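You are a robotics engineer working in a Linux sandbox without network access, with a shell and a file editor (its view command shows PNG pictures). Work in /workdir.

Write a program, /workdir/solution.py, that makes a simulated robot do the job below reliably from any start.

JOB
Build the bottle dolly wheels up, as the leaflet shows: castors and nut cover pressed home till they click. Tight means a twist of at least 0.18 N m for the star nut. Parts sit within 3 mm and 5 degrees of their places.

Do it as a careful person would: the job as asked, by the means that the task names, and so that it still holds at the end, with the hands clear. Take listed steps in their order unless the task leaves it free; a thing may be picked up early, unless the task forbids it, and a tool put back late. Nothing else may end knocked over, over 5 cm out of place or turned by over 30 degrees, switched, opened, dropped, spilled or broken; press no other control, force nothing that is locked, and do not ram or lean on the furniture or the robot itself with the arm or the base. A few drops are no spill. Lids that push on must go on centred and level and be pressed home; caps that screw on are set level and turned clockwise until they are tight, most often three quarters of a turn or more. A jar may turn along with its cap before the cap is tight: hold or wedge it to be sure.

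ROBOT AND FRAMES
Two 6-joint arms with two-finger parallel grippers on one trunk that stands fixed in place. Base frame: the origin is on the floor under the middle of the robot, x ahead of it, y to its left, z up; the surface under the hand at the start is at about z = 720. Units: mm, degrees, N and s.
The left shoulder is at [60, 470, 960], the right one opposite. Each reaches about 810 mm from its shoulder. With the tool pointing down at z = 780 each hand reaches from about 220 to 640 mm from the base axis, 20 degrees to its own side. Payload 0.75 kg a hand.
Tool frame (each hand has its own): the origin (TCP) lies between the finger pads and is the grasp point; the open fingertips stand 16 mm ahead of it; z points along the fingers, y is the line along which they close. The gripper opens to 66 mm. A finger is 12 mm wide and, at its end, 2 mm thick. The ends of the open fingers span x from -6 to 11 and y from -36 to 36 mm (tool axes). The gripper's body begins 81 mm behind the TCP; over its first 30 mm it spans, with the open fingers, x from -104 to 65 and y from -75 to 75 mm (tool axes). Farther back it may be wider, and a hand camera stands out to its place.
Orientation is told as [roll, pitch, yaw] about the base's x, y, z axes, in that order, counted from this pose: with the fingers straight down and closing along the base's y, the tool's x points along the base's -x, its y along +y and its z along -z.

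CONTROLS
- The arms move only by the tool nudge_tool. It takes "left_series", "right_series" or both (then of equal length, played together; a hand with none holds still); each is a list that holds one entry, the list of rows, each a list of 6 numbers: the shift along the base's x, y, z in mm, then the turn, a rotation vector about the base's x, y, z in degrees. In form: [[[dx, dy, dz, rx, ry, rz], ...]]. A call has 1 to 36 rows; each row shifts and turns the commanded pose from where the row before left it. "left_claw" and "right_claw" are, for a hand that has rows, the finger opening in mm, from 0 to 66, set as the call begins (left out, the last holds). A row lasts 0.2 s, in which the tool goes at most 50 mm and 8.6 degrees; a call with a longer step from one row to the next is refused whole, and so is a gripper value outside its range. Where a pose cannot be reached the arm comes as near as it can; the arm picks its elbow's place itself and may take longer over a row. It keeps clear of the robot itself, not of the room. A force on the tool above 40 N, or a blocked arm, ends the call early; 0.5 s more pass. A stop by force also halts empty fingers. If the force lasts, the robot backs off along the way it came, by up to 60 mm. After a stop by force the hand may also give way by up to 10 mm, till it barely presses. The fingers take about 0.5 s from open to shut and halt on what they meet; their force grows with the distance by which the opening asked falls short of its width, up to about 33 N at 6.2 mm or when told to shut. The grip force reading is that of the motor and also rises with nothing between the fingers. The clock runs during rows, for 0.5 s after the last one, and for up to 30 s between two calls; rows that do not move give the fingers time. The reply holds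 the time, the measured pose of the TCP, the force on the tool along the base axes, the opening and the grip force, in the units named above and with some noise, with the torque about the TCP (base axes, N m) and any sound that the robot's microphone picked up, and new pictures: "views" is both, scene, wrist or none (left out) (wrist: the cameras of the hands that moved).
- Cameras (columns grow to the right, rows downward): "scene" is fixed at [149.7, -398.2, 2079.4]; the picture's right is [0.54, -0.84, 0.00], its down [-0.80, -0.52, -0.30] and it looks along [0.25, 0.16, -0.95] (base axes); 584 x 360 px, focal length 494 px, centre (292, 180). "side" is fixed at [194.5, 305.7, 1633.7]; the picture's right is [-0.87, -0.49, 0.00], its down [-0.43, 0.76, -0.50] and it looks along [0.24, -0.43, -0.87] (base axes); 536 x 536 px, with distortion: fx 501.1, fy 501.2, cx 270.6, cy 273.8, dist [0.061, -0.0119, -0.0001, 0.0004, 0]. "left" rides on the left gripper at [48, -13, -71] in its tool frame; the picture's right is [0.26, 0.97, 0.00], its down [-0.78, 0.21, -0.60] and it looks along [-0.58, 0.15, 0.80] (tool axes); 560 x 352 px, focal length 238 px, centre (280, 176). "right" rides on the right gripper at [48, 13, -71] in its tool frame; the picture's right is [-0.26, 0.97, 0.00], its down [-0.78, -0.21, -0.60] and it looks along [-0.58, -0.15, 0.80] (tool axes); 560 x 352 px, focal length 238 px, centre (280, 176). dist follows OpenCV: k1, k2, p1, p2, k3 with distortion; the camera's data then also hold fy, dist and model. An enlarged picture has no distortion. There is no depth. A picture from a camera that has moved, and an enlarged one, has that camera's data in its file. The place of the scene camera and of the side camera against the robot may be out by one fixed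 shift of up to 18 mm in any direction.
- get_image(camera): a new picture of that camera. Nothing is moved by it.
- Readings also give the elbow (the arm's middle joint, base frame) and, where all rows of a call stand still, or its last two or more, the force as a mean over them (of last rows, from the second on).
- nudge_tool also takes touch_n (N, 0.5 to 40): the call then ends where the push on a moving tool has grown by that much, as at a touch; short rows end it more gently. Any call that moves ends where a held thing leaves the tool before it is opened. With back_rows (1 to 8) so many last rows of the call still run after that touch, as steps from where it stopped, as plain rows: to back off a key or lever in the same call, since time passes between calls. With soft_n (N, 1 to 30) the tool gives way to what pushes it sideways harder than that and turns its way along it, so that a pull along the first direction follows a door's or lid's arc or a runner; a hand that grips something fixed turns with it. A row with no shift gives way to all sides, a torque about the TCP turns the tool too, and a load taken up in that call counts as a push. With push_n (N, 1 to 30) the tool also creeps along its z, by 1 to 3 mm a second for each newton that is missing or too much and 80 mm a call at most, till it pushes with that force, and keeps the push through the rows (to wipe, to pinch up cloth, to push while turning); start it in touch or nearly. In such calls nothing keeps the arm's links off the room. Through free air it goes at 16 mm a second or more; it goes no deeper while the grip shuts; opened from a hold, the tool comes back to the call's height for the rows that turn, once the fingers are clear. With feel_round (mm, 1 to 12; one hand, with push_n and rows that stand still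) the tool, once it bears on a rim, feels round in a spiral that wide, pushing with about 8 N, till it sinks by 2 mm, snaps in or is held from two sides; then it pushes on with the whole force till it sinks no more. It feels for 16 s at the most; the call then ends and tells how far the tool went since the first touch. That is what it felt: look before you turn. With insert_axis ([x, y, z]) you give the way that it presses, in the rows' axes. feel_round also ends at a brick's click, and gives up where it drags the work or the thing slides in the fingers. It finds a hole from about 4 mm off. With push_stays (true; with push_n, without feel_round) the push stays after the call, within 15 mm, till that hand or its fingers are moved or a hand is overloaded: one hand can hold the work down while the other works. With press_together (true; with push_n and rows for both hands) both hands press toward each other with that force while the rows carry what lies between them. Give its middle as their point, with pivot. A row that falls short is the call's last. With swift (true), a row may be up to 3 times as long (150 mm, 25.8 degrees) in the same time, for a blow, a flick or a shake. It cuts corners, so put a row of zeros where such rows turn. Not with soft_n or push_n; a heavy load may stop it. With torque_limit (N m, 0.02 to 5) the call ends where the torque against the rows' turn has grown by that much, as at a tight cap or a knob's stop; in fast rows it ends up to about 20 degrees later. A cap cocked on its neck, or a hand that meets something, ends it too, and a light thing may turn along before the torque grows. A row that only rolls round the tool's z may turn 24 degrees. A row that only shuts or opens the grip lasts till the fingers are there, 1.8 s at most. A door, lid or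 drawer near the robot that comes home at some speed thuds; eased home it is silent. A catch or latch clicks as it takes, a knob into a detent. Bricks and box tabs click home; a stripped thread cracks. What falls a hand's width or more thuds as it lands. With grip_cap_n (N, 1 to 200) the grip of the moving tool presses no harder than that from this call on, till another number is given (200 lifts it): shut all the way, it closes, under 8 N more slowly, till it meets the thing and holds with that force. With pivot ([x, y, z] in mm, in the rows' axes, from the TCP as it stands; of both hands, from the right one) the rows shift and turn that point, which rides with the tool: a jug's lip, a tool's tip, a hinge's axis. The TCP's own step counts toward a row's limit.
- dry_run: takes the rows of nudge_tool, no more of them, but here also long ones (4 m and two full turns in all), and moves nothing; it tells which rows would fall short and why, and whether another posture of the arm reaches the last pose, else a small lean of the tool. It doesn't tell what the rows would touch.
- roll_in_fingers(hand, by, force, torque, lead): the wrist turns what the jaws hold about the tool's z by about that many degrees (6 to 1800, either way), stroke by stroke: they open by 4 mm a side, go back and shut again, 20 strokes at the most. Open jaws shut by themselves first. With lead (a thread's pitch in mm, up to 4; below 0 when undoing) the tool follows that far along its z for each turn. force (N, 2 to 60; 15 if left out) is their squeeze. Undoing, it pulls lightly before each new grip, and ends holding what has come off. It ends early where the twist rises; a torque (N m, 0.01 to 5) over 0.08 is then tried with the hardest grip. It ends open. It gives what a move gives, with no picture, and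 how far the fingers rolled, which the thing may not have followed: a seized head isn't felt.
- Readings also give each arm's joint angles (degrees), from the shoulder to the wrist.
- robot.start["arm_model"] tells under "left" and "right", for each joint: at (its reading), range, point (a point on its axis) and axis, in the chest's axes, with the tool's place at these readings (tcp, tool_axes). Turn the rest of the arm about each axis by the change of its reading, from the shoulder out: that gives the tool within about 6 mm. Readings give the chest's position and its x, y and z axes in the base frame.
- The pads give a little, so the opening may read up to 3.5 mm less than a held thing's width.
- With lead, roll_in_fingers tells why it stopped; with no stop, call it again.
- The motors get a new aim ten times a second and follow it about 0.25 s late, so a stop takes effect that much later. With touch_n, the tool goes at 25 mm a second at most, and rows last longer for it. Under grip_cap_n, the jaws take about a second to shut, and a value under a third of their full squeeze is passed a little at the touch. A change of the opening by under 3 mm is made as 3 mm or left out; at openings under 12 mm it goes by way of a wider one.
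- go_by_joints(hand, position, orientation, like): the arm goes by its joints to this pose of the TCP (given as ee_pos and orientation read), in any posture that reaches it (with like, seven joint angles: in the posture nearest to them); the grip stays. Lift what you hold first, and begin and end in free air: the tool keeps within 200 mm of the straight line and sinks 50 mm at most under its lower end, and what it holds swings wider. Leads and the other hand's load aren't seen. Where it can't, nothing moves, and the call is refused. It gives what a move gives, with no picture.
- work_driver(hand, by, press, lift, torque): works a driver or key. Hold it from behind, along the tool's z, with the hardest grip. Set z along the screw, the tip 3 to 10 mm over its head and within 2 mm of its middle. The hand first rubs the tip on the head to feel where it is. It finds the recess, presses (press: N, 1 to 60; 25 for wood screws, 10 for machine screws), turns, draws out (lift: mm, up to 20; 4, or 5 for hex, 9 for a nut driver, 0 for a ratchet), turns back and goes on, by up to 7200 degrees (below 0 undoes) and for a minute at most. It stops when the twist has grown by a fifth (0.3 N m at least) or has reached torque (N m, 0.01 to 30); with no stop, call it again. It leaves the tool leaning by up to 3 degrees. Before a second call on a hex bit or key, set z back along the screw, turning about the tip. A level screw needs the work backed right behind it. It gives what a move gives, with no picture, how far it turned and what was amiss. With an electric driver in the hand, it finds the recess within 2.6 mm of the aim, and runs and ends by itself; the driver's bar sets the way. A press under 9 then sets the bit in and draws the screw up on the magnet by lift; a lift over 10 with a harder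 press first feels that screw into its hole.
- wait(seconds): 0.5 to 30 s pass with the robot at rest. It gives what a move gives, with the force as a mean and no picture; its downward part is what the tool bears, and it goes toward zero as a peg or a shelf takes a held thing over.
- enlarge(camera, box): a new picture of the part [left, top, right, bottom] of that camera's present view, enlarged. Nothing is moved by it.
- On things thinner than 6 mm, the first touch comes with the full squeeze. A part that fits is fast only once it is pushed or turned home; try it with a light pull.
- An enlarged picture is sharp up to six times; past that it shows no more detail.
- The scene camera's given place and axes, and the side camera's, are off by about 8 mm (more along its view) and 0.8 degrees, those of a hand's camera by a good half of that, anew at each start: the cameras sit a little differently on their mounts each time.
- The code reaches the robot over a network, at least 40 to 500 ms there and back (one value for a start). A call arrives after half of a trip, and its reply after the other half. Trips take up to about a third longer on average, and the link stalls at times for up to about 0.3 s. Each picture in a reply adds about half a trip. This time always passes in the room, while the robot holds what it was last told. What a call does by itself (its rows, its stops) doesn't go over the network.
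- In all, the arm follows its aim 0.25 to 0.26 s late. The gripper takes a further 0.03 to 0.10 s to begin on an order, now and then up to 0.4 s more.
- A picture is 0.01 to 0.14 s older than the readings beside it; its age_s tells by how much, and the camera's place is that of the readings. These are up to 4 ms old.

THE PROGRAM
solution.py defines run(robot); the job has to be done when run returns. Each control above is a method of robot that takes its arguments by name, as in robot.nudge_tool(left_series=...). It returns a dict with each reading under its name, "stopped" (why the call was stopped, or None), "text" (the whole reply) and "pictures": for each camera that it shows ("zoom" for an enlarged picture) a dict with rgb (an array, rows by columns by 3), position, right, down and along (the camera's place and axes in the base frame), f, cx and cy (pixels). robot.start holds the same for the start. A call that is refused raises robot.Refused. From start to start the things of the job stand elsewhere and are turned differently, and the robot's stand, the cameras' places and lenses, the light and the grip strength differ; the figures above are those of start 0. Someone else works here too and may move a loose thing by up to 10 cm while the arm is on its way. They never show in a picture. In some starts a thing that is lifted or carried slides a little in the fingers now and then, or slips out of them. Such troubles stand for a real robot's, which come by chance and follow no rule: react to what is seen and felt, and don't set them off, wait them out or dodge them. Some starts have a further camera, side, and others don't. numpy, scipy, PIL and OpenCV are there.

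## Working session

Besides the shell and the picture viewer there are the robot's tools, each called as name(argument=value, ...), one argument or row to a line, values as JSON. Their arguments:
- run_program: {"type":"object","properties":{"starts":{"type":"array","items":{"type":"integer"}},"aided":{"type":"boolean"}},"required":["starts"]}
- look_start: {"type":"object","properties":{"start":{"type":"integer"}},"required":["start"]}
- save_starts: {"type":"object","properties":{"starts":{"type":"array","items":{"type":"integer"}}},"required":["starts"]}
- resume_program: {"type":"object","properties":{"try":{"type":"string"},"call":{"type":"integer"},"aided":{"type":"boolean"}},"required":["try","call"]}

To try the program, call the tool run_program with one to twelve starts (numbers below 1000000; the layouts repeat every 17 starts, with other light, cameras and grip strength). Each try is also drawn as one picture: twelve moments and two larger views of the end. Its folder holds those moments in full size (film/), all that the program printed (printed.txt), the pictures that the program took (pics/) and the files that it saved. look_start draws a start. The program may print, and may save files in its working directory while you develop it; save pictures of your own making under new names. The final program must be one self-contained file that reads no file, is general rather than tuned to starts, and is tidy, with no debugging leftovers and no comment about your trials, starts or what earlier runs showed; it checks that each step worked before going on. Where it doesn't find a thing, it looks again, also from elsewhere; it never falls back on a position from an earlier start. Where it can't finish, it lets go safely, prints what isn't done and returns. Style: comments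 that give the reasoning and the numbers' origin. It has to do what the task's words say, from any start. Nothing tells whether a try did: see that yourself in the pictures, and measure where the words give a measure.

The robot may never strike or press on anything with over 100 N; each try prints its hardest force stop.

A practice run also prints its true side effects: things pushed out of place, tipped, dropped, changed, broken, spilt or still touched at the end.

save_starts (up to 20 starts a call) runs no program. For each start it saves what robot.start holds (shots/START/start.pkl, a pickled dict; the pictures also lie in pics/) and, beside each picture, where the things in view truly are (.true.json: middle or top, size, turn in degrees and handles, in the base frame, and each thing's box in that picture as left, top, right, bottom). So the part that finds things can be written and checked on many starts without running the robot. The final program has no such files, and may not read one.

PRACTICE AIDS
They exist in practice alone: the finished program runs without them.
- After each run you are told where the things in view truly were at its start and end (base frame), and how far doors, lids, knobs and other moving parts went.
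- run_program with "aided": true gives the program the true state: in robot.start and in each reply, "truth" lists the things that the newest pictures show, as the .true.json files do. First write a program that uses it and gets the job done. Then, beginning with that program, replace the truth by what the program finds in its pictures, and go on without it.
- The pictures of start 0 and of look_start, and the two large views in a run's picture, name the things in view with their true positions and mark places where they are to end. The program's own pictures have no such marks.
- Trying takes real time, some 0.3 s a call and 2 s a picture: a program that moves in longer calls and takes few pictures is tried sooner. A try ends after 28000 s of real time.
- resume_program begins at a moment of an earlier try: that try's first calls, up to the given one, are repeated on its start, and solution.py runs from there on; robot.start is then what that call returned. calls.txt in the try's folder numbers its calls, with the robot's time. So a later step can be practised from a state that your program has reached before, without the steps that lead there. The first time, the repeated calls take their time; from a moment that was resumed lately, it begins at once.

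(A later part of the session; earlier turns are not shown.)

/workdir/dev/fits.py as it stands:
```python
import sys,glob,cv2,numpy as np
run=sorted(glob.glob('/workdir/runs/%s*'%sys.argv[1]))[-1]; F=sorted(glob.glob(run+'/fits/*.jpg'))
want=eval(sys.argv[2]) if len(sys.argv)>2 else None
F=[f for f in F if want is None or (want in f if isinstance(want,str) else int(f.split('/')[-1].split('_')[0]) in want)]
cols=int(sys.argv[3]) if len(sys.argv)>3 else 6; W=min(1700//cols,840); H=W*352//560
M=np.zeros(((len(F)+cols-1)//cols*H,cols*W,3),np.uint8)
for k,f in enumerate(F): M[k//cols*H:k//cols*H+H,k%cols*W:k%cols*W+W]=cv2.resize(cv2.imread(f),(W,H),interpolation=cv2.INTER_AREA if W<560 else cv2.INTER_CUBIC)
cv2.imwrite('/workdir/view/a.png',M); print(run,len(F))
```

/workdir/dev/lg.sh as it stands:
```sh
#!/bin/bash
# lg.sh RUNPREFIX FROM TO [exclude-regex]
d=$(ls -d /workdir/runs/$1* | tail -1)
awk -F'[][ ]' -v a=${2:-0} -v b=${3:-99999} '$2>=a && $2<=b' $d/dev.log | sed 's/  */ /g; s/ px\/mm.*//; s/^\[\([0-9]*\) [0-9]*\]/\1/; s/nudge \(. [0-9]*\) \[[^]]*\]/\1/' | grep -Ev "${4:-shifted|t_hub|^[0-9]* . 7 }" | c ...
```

```bash
cd /workdir; grep -h "ENTER castor.*True" runs/046_*/dev.log | sed 's/.*True//' | tr -d '[]' | awk '{printf "%.1f/%.1f ", sqrt($1*$1+$2*$2), $3} END {print ""}'; for s in 72 73 77 84; do echo == $s; grep -E "ENTER arm|STEP add arm|SETBACK" runs/046_start$s/dev.log | sed 's/  */ /g' | cut -c1-100 | awk '/STEP add arm 5/{print; exit} {print}'; done
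```

```text
0.2/10.8 1.0/12.0 0.6/11.7 0.0/11.0 0.4/10.8 0.8/10.5 0.8/10.7 0.2/11.9 0.7/11.4 1.3/11.2 3.3/9.6 1.6/10.1 1.2/11.6 2.5/5.0 0.7/12.1 0.7/10.8 3.9/13.4 0.7/12.6 0.8/10.4 0.6/10.2 0.4/11.2 0.8/10.8 0.4/11.9 1.0/10.6 0.3/9.5 0.4/12.6 0.4/10.8 0.6/10.7 1.0/12.2 0.4/13.2 0.4/10.7 0.8/10.2 0.6/10.5 2.2/9.9 0.9/11.4 0.2/10.3 1.0/11.7 2.3/11.6 3.8/11.0 0.4/11.8 0.7/10.7 0.5/11.3 2.8/10.2 0.5/11.2 0.2/11.3 0.1/11.6 0.5/10.8 0.8/10.7 0.2/11.3 0.3/11.4 0.4/11.6 0.2/11.9 0.3/10.9 
== 72
[59 92] SETBACK lost track of the hub
[60 93] SETBACK the right hand was stopped: stopped in row 1 (right hand): the held thing left the t
[121 186] ENTER arm [-1.5 0. ] True [-0.94 0.44 13.18 -0.13 0.01 0.15]
[128 194] STEP add arm 1 75s cpu 2s
[155 233] ENTER arm [-1.5 0. ] True [-0.19 0.37 12.81 -0.42 -1.61 -0.36]
[162 243] STEP add arm 2 90s cpu 2s
[186 276] ENTER arm [-1.5 0. ] True [-0.37 -0.01 13.59 0.22 -0.39 0.03]
[193 287] STEP add arm 3 88s cpu 2s
[217 320] ENTER arm [-1.5 0. ] True [-0.6 -0.07 12.77 -0.31 -1.02 0.06]
[224 330] STEP add arm 4 99s cpu 2s
[253 376] ENTER arm [-1.5 0. ] False [ 1.31 -2.1 22.78 -0.38 2.11 -0.01]
[260 384] ENTER arm [-1.5 0. ] False [ 1.45 -2.65 21.08 -0.29 -1.69 -0.17]
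[271 398] ENTER arm [0. 0.] False [ 1.52 -2.24 20.86 -0.3 -1.93 0.03]
[278 407] ENTER arm [-3. 0.] False [ 0.89 -0.95 21.66 -0.75 -0.33 -0.08]
[291 421] ENTER arm [-1.5 1.2] False [ 1.54 -0.39 22.12 0.08 1.22 -0.21]
[304 436] ENTER arm [-1.5 -1.2] True [-1.08 0.52 12.71 -0.14 -2.97 -0.33]
[314 447] SETBACK lost track of the arm
[332 467] STEP add arm 5 275s cpu 6s
== 73
[124 208] ENTER arm [-1.5 0. ] True [-1.14 0.72 10.32 0.43 1.12 -0.53]
[134 220] SETBACK lost track of the arm
[156 248] SETBACK lost track of the arm
[175 272] STEP add arm 1 179s cpu 6s
[197 309] ENTER arm [-1.5 0. ] True [-1.35 0.61 14.1 0.3 -0.67 0.05]
[204 320] STEP add arm 2 85s cpu 2s
[235 371] ENTER arm [-1.5 0. ] True [-0.86 0.01 15.8 -1.07 -0.18 -0.59]
[242 383] STEP add arm 3 125s cpu 2s
[266 422] ENTER arm [-1.5 0. ] False [-0.29 -1.01 18.68 -1.93 -0.16 -0.49]
[284 449] ENTER arm [-1.5 0. ] False [ 1.96 -1.73 20.52 -0.4 -0.55 0.22]
[296 466] ENTER arm [0. 0.] False [ 1.66 -2.44 20.26 -0.91 -0.53 -0.1 ]
[302 473] ENTER arm [-3. 0.] False [ 0.39 1.42 21.58 -0.66 -0.51 -0.08]
[316 491] ENTER arm [-1.5 1.2] False [ 1.14 0.76 21.31 -0.96 -0.27 -0.24]
[324 501] ENTER arm [-1.5 -1.2] True [-1.53 0.6 11.48 0.72 -0.23 -0.16]
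[331 512] STEP add arm 4 274s cpu 4s
[362 564] ENTER arm [-1.5 0. ] True [-1.95 0.53 12.41 0.22 -0.91 -0.08]
[369 572] STEP add arm 5 127s cpu 2s
== 77
[131 212] ENTER arm [-1.5 0. ] False [ 3.69 -2.2 22.81 -1.45 -0.93 -0.27]
[146 232] ENTER arm [-1.5 0. ] False [ 2.93 -3.5 22.54 -1.25 -0.29 -0.26]
[152 239] ENTER arm [0. 0.] False [ 2.66 -2.72 22.17 -0.63 -0.46 0.04]
[167 256] ENTER arm [-3. 0.] True [-1.22 1.65 11.9 0.32 0.46 -1.18]
[174 265] STEP add arm 1 199s cpu 3s
[199 300] ENTER arm [-1.5 0. ] True [-0.28 0.46 15.99 -0.02 0.02 0.04]
[206 309] STEP add arm 2 83s cpu 2s
[246 374] ENTER arm [-1.5 0. ] True [-0.51 2.4 12.42 -0.82 -0.01 -0.2 ]
[253 385] STEP add arm 3 143s cpu 3s
[253 385] SETBACK the left hand finds no grip on the arm
[298 452] ENTER arm [-1.5 0. ] False [ 0.8 0.52 23.39 -1.88 -0.28 -0.01]
[304 461] ENTER arm [-1.5 0. ] False [ 1.45 -1.33 22.89 -0.69 -1.21 0.21]
[319 485] ENTER arm [0. 0.] False [ 4.74 -2.81 22.43 -0.87 -0.28 -0.63]
[334 509] ENTER arm [-3. 0.] False [ 3.74 -1.55 22.35 -1.57 -1.76 -1.09]
[351 532] ENTER arm [-1.5 1.2] False [ 3.3 -0.17 22.31 -0.98 -1.21 -0.18]
[357 540] ENTER arm [-1.5 -1.2] False [-0.57 -2.06 21.13 -0.37 0.04 0.16]
[363 547] ENTER arm [1.5 0. ] False [ 3.5 -2.9 21.38 -0.98 -4.65 0.23]
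[378 569] ENTER arm [-4.5 0. ] True [-2.15 2.74 11.72 -0.3 0.55 -0.39]
[385 580] STEP add arm 4 424s cpu 26s
[406 622] SETBACK the left hand finds no grip on the arm
[449 683] ENTER arm [-1.5 0. ] False [ 0.44 -1.32 19.26 -0.13 -0.18 0.19]
[458 691] ENTER arm [-1.5 0. ] True [-1.11 0.77 8.3 0.35 -1.3 0.15]
[465 699] STEP add arm 5 279s cpu 4s
== 84
[139 195] ENTER arm [-1.5 0. ] True [-0.86 0.3 12.54 0.37 0.06 -0.28]
[146 202] STEP add arm 1 84s cpu 2s
[193 269] ENTER arm [-1.5 0. ] False [ 3.8 -2.63 22.23 -0.64 -0.83 -0.46]
[207 282] ENTER arm [-1.5 0. ] True [-1.98 0.59 12.66 0.01 -1.14 -0.05]
[214 290] STEP add arm 2 155s cpu 4s
[263 360] ENTER arm [-1.5 0. ] False [ 1.58 -1.93 21.72 -0.35 -1.15 -0.29]
[277 376] ENTER arm [-1.5 0. ] False [ 2.51 -1.11 21.87 -0.26 -2.59 -0.06]
[296 401] ENTER arm [0. 0.] False [ 3.33 -1.58 23.3 -2.26 -0.56 -1. ]
[309 414] ENTER arm [-3. 0.] False [ 3.93 -0.49 22.54 -0.68 -1.21 -1.02]
[324 430] ENTER arm [-1.5 1.2] False [ 2.39 0.35 21.09 -0.46 -0.78 -0.42]
[335 441] ENTER arm [-1.5 -1.2] True [-0.82 -0.96 15.01 -0.31 -0.32 -0.14]
[341 447] STEP add arm 3 308s cpu 7s
[396 532] ENTER arm [-1.5 0. ] True [-0.97 1.55 13.08 0.42 0.33 0.2 ]
[403 540] STEP add arm 4 171s cpu 4s
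[422 570] SETBACK the left hand finds no grip on the arm
[467 622] ENTER arm [-1.5 0. ] True [-2.1 0.81 12.51 0.01 1.42 0.38]
[474 629] STEP add arm 5 184s cpu 5s
```

```bash
cd /workdir; W=150 dev/lg.sh 046_start72 240 335 't_hub|^[0-9]* . [78] ' | grep -v "TEXT"
```

```text
242 lined up [ 1.15 -0.48 -3.22 -0.43 -0.22 -0.12] step [ 0.01 -0.02 -3.23]
243 fit#128 arm e0.72 w0.61 c0.97 s0.51 [372.5 84. 758.5] yaw 85.9 tilt 1.9
244 fit#129 t_dolly e0.72 w0.70 c0.92 s0.19 [360.4 -16.5 746.7] yaw -130.2 tilt 0.1
244 mis [-2.1 2.57 23.97 -0.26 -1.84 0.12]
248 lined up [ 0.39 -0.05 -4.79 -0.05 0.16 -0.15] step [ 0.03 -0.03 -4.79]
249 fit#131 arm e0.60 w0.54 c0.97 s0.42 [373. 82.6 761.7] yaw 86.0 tilt 2.5
250 fit#132 t_dolly e0.76 w0.70 c0.93 s0.19 [358.8 -15.5 746.4] yaw -130.0 tilt 0.0
250 mis [-0.59 0.2 27.19 0.26 2.53 0.04]
251 shifted [ 1.8 -2.11 -4.81 -0.65 -0.42 -0.04]
252 l 6 -> [367.9, 78.6, 773.7] F [1.0, 0.0, -3.9] M [-0.06, -0.03, -0.01] w 28.9 
253 fit#134 arm e0.60 w0.53 c0.97 s0.41 [372.8 82.3 765.6] yaw 85.5 tilt 4.7
253 ENTER arm [-1.5 0. ] False [ 1.31 -2.1 22.78 -0.38 2.11 -0.01]
255 lined up [ 0.46 0.33 -3.74 0.1 -0.1 0.06] step [ 0.01 -0.01 -3.74]
256 fit#135 arm e0.62 w0.55 c0.97 s0.42 [372.2 82.1 758.5] yaw 86.1 tilt 1.4
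257 fit#136 t_dolly e0.74 w0.73 c0.91 s0.19 [358.6 -15.8 746.7] yaw -129.7 tilt 0.0
257 mis [-0.25 -0.06 23.38 0.38 -1.3 -0.1 ]
258 l 5 -> [367.5, 77.5, 764.1] F [-3.7, 4.2, 9.3] M [-0.09, -0.01, -0.01] w 28.9 
258 shifted [ 1.65 -2.39 -2.73 -0.67 -0.39 -0.08]
259 l 6 -> [366.7, 78.9, 772.3] F [-0.3, 0.7, -3.4] M [-0.03, -0.07, 0.03] w 28.9 
260 fit#138 arm e0.61 w0.51 c0.98 s0.42 [373.1 81.3 764.3] yaw 85.7 tilt 2.0
260 ENTER arm [-1.5 0. ] False [ 1.45 -2.65 21.08 -0.29 -1.69 -0.17]
263 lined up [ 0.58 0.04 -3.9 0.16 -0. 0.16] step [ 0.02 -0.02 -3.9 ]
264 fit#139 arm e0.63 w0.55 c0.98 s0.42 [371.8 82.4 759.8] yaw 86.2 tilt 0.8
265 fit#140 t_dolly e0.73 w0.70 c0.94 s0.19 [358.4 -15.2 746.9] yaw -130.0 tilt 0.1
265 mis [-0.97 -0.36 24.81 0.27 0.8 0.31]
266 lined up [ 0.74 -0.43 -2.93 -0.02 0.11 -0.06] step [ 0.01 -0.01 -2.93]
267 fit#142 arm e0.62 w0.53 c0.98 s0.42 [372.4 82.4 758.4] yaw 86.0 tilt 1.6
268 fit#143 t_dolly e0.73 w0.70 c0.93 s0.19 [358.5 -15.3 746.7] yaw -130.0 tilt 0.0
268 mis [-0.29 -0.29 23.48 0.25 -1.58 0.06]
269 l 5 -> [367.5, 78.3, 764.0] F [-4.1, 5.0, 9.9] M [-0.11, -0.02, 0.01] w 28.9 
269 shifted [ 1.73 -1.79 -2.97 -0.54 -0.35 -0.04]
270 l 6 -> [365.7, 80.0, 771.7] F [1.0, -0.6, -4.2] M [-0.05, -0.02, 0.04] w 28.9 
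271 fit#145 arm e0.63 w0.56 c0.98 s0.42 [371.9 82.8 763.5] yaw 86.0 tilt 0.7
271 ENTER arm [0. 0.] False [ 1.52 -2.24 20.86 -0.3 -1.93 0.03]
273 lined up [-0.79 0.67 -3.49 -0.26 -0.17 -0.13] step [ 0.01 -0.02 -3.48]
274 fit#146 arm e0.62 w0.54 c0.98 s0.42 [371.6 84.5 759.4] yaw 86.0 tilt 0.2
275 fit#147 t_dolly e0.74 w0.71 c0.94 s0.19 [358.5 -15.7 746.8] yaw -130.0 tilt 0.0
275 mis [-1.16 1.9 24.74 0.07 0.1 -0.02]
276 l 6 -> [367.4, 78.5, 763.9] F [-2.0, 2.5, 8.0] M [-0.06, -0.04, 0.05] w 28.9 
276 shifted [ 1.96 -2.61 -3.6 -0.82 -0.43 -0.06]
277 l 6 -> [365.2, 79.7, 772.3] F [0.6, -1.6, -3.2] M [-0.06, -0.07, 0.04] w 28.9 
278 fit#149 arm e0.63 w0.57 c0.98 s0.42 [371.5 82.1 764.1] yaw 86.1 tilt 0.6
278 ENTER arm [-3. 0.] False [ 0.89 -0.95 21.66 -0.75 -0.33 -0.08]
278 > take_aim left arm
279 l 6 -> [443.0, 38.0, 854.4] F [-5.9, 6.1, -1.1] M [-0.03, -0.09, 0.06] w 28.9 
280 fit#150 arm e0.66 w0.60 c0.98 s0.42 [448.2 41.5 846.9] yaw 86.2 tilt 0.6
281 fit#151 t_dolly e0.78 w0.73 c0.89 s0.40 [357.5 -16.4 746. ] yaw -129.9 tilt 0.1
281 mis [ 76.54 -40.06 112.92 -0.15 0.61 -0.06]
282 l 4 -> [364.8, 82.4, 789.7] F [0.6, -1.9, 1.1] M [0.01, 0.07, -0.07] w 28.9 
283 lined up [ 0.18 -0.08 -5.14 0.2 0.25 0.11] step [ 0.01 -0.02 -5.14]
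284 fit#153 arm e0.63 w0.57 c0.99 s0.43 [372. 84.4 756.9] yaw 85.8 tilt 1.3
285 fit#154 t_dolly e0.75 w0.72 c0.93 s0.20 [359. -16. 746.4] yaw -130.0 tilt 0.0
285 mis [-1.44 2.34 23.42 -1.18 -0.29 -0.41]
286 lined up [ 0.71 -0.53 -3.73 -0.18 -0.19 0.02] step [ 0.03 -0.04 -3.74]
287 fit#156 arm e0.63 w0.54 c0.99 s0.42 [372.1 84.4 759.9] yaw 86.3 tilt 1.7
288 fit#157 t_dolly e0.74 w0.72 c0.94 s0.21 [358. -15.2 746.7] yaw -129.9 tilt 0.0
288 mis [-0.24 1.7 24.75 0.69 1.63 -0.05]
289 l 6 -> [367.4, 79.3, 767.6] F [-4.8, 5.2, 11.6] M [-0.12, 0.01, -0.08] w 28.9 
289 shifted [ 1.74 -1.89 -3. -0.61 -0.41 -0.16]
290 l 6 -> [365.8, 81.4, 774.4] F [1.4, 0.7, -4.1] M [-0.04, -0.04, 0.07] w 28.9 
291 fit#159 arm e0.64 w0.58 c0.99 s0.43 [372.6 83.9 763.1] yaw 86.1 tilt 0.7
291 ENTER arm [-1.5 1.2] False [ 1.54 -0.39 22.12 0.08 1.22 -0.21]
294 lined up [-0.09 0.6 -5.67 0.42 0.07 0.21] step [ 0.04 -0.06 -5.66]
295 fit#160 arm e0.64 w0.59 c0.99 s0.43 [370.3 82.5 761.1] yaw 86.3 tilt 0.2
296 fit#161 t_dolly e0.76 w0.72 c0.95 s0.20 [357.9 -14.7 747.3] yaw -130.0 tilt 0.1
296 mis [-1.8 -0.84 25.87 -0.07 -0.1 0.11]
299 lined up [-0.1 -0.59 -3.93 0.02 0.08 -0.11] step [ 0.04 -0.05 -3.94]
300 fit#163 arm e0.63 w0.57 c0.99 s0.43 [369.9 84.5 760.5] yaw 86.1 tilt 0.4
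301 fit#164 t_dolly e0.76 w0.71 c0.95 s0.20 [357.9 -14.9 747. ] yaw -130.0 tilt 0.1
301 mis [-2.26 1.47 25.59 -0.25 -0.17 -0.01]
302 l 6 -> [363.0, 82.0, 760.4] F [-2.0, 2.2, 2.3] M [0.0, 0.08, 0.01] w 28.9 
302 shifted [ 0.14 -0.15 -11.49 -0.04 0.08 -0.11]
303 fit#166 arm e0.81 w0.70 c1.00 s0.53 [370.7 82.9 747.7] yaw 86.1 tilt 3.0
304 fit#167 t_dolly e0.80 w0.77 c0.93 s0.22 [358.2 -15.7 747. ] yaw -129.7 tilt 0.0
304 mis [-1.08 0.52 12.71 -0.14 -2.97 -0.33]
304 ENTER arm [-1.5 -1.2] True [-1.08 0.52 12.71 -0.14 -2.97 -0.33]
305 l 5 -> [365.2, 81.1, 753.3] F [-3.2, 5.6, 12.9] M [0.17, 0.42, 0.02] w 28.9 
305 shifted [ 2.24 -1. -7.14 -0.53 -0.31 0.09]
305 > slide left
306 l 3 -> [366.1, 80.8, 753.4] F [-4.7, 3.2, 4.3] M [0.35, 0.29, 0.08] w 28.9 
306 > let_go left
307 l 2 -> [366.1, 80.8, 753.4] F [1.8, -1.0, 0.2] M [0.15, 0.02, 0.03] w 28.9 
308 l 1 {'left_claw': 44.9} -> [365.8, 80.7, 753.4] F [0.6, -2.0, -0.5] M [0.06, 0.06, 0.04] w 44.8 
309 l 6 -> [359.6, 83.6, 794.4] F [2.2, -3.5, -2.9] M [-0.05, -0.03, 0.0] w 44.8 
309 > confirm left arm arm
310 fit#169 arm e0.58 w0.36 c1.00 s0.54 [375.3 82.4 733.4] yaw 85.5 tilt 4.7
311 fit#170 t_dolly e0.75 w0.73 c0.86 s0.51 [358.7 -17.7 747. ] yaw -130.0 tilt 0.1
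311 SEATED arm False [ 1.86 2.04 -1.57 1.68 -4.33 -0.29]
313 fit#172 arm e0.73 w0.68 c0.99 s0.86 [374.4 80.6 739.7] yaw 85.4 tilt 4.6
314 fit#173 t_dolly e0.80 w0.74 c0.95 s0.55 [358.6 -17.4 746.5] yaw -130.5 tilt 0.1
314 SEATED arm False [ 0.39 0.58 5.17 -2.07 -3.96 0.06]
314 SETBACK lost track of the arm
314 > find_again arm
315 l 4 {'left_claw': 66.0} -> [350.4, 70.3, 835.4] F [3.0, -6.1, -1.9] M [0.04, 0.03, 0.06] w 66.1 
316 fit#175 arm e0.74 w0.65 c1.00 s0.86 [373.5 79.1 738.7] yaw 85.0 tilt 3.1
316 fit#176 arm e0.74 w0.65 c1.00 s0.86 [373.5 79.1 738.7] yaw 85.0 tilt 3.1
316 fit#177 arm e0.68 w0.60 c1.00 s0.89 [373.5 78.4 738.1] yaw 85.0 tilt 1.5
317 fit#178 dolly e0.84 w0.81 c0.96 s0.49 [358.9 -18. 746.5] yaw -130.2 tilt 0.7
317 > grasp left
318 l 3 {'left_claw': 66.0} -> [350.3, 69.4, 839.6] F [0.2, 0.6, -2.7] M [-0.06, -0.02, 0.08] w 66.1 
319 fit#179 arm e0.75 w0.67 c0.99 s0.85 [373.5 79.4 738.6] yaw 84.9 tilt 4.2
320 fit#180 dolly e0.83 w0.81 c0.95 s0.50 [358.7 -18.2 746.1] yaw -130.4 tilt 0.6
322 fit#181 arm e0.80 w0.71 c1.00 s0.82 [373.6 79.9 740.3] yaw 85.0 tilt 5.2
323 lined up [ -0.86 -1.22 -23.97 0.06 -0.11 -0.21] step [ -1.32 -0.37 -23.96]
324 l 5 -> [368.7, 80.9, 751.2] F [0.5, -1.0, 2.0] M [0.07, 0.06, 0.01] w 44.1 
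324 shifted [ 0.69 -1.23 -23.04 -0.38 -0.2 0.05]
325 l 1 {'left_claw': 0.0} -> [368.7, 81.0, 751.1] F [-0.2, 0.9, 3.5] M [-0.07, 0.04, 0.05] w 29.3 
326 l 5 -> [369.1, 80.9, 750.2] F [-6.6, 10.2, 22.9] M [0.38, 0.21, 0.05] w 29.3 
326 shifted [ 0.4 -0.13 -0.9 -0.03 -0.19 -0.08]
326 > slide left
327 l 3 -> [369.2, 80.8, 750.2] F [0.0, -3.1, 9.9] M [0.38, 0.14, 0.15] w 29.3 
327 > let_go left
328 l 3 -> [369.0, 80.9, 750.3] F [-0.5, -1.3, 0.7] M [0.26, 0.01, 0.03] w 29.3 
329 l 1 {'left_claw': 45.3} -> [370.2, 80.6, 750.3] F [1.6, -1.1, -0.6] M [-0.01, 0.06, -0.02] w 45.2 
330 l 6 -> [370.0, 86.4, 792.1] F [4.0, -4.1, -1.9] M [-0.03, 0.01, -0.03] w 45.2 
330 > confirm left arm arm
331 fit#182 arm e0.79 w0.78 c0.99 s0.83 [375.1 79.9 733.9] yaw 84.4 tilt 1.1
332 fit#183 t_dolly e0.78 w0.77 c0.89 s0.46 [359. -17.5 747. ] yaw -130.5 tilt 0.1
332 SEATED arm True [ 0.55 0.11 -1.03 -1.06 0.31 -0.91]
332 STEP add arm 5 275s cpu 6s
332 CHECKPOINT add arm 5 332
333 l 20 -> [262.0, 637.3, 1061.2] F [2.0, 1.9, 1.7] M [-0.01, -0.04, -0.07] w 45.2 
333 > grasp right
334 r 13 {'right_claw': 66.0} -> [324.6, -339.6, 824.1] F [1.2, -0.8, 2.3] M [0.02, 0.03, 0.14] w 66.1 
335 fit#185 plate e0.80 w0.78 c0.98 s0.93 [ 310. -301.4 731.9] yaw 0.9 tilt 0.7
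```

```bash
cd /workdir; python3 dev/fits.py 046_start72 '[128,131,139,150,163,166]' 3
```

```text
/workdir/runs/046_start72 6
```

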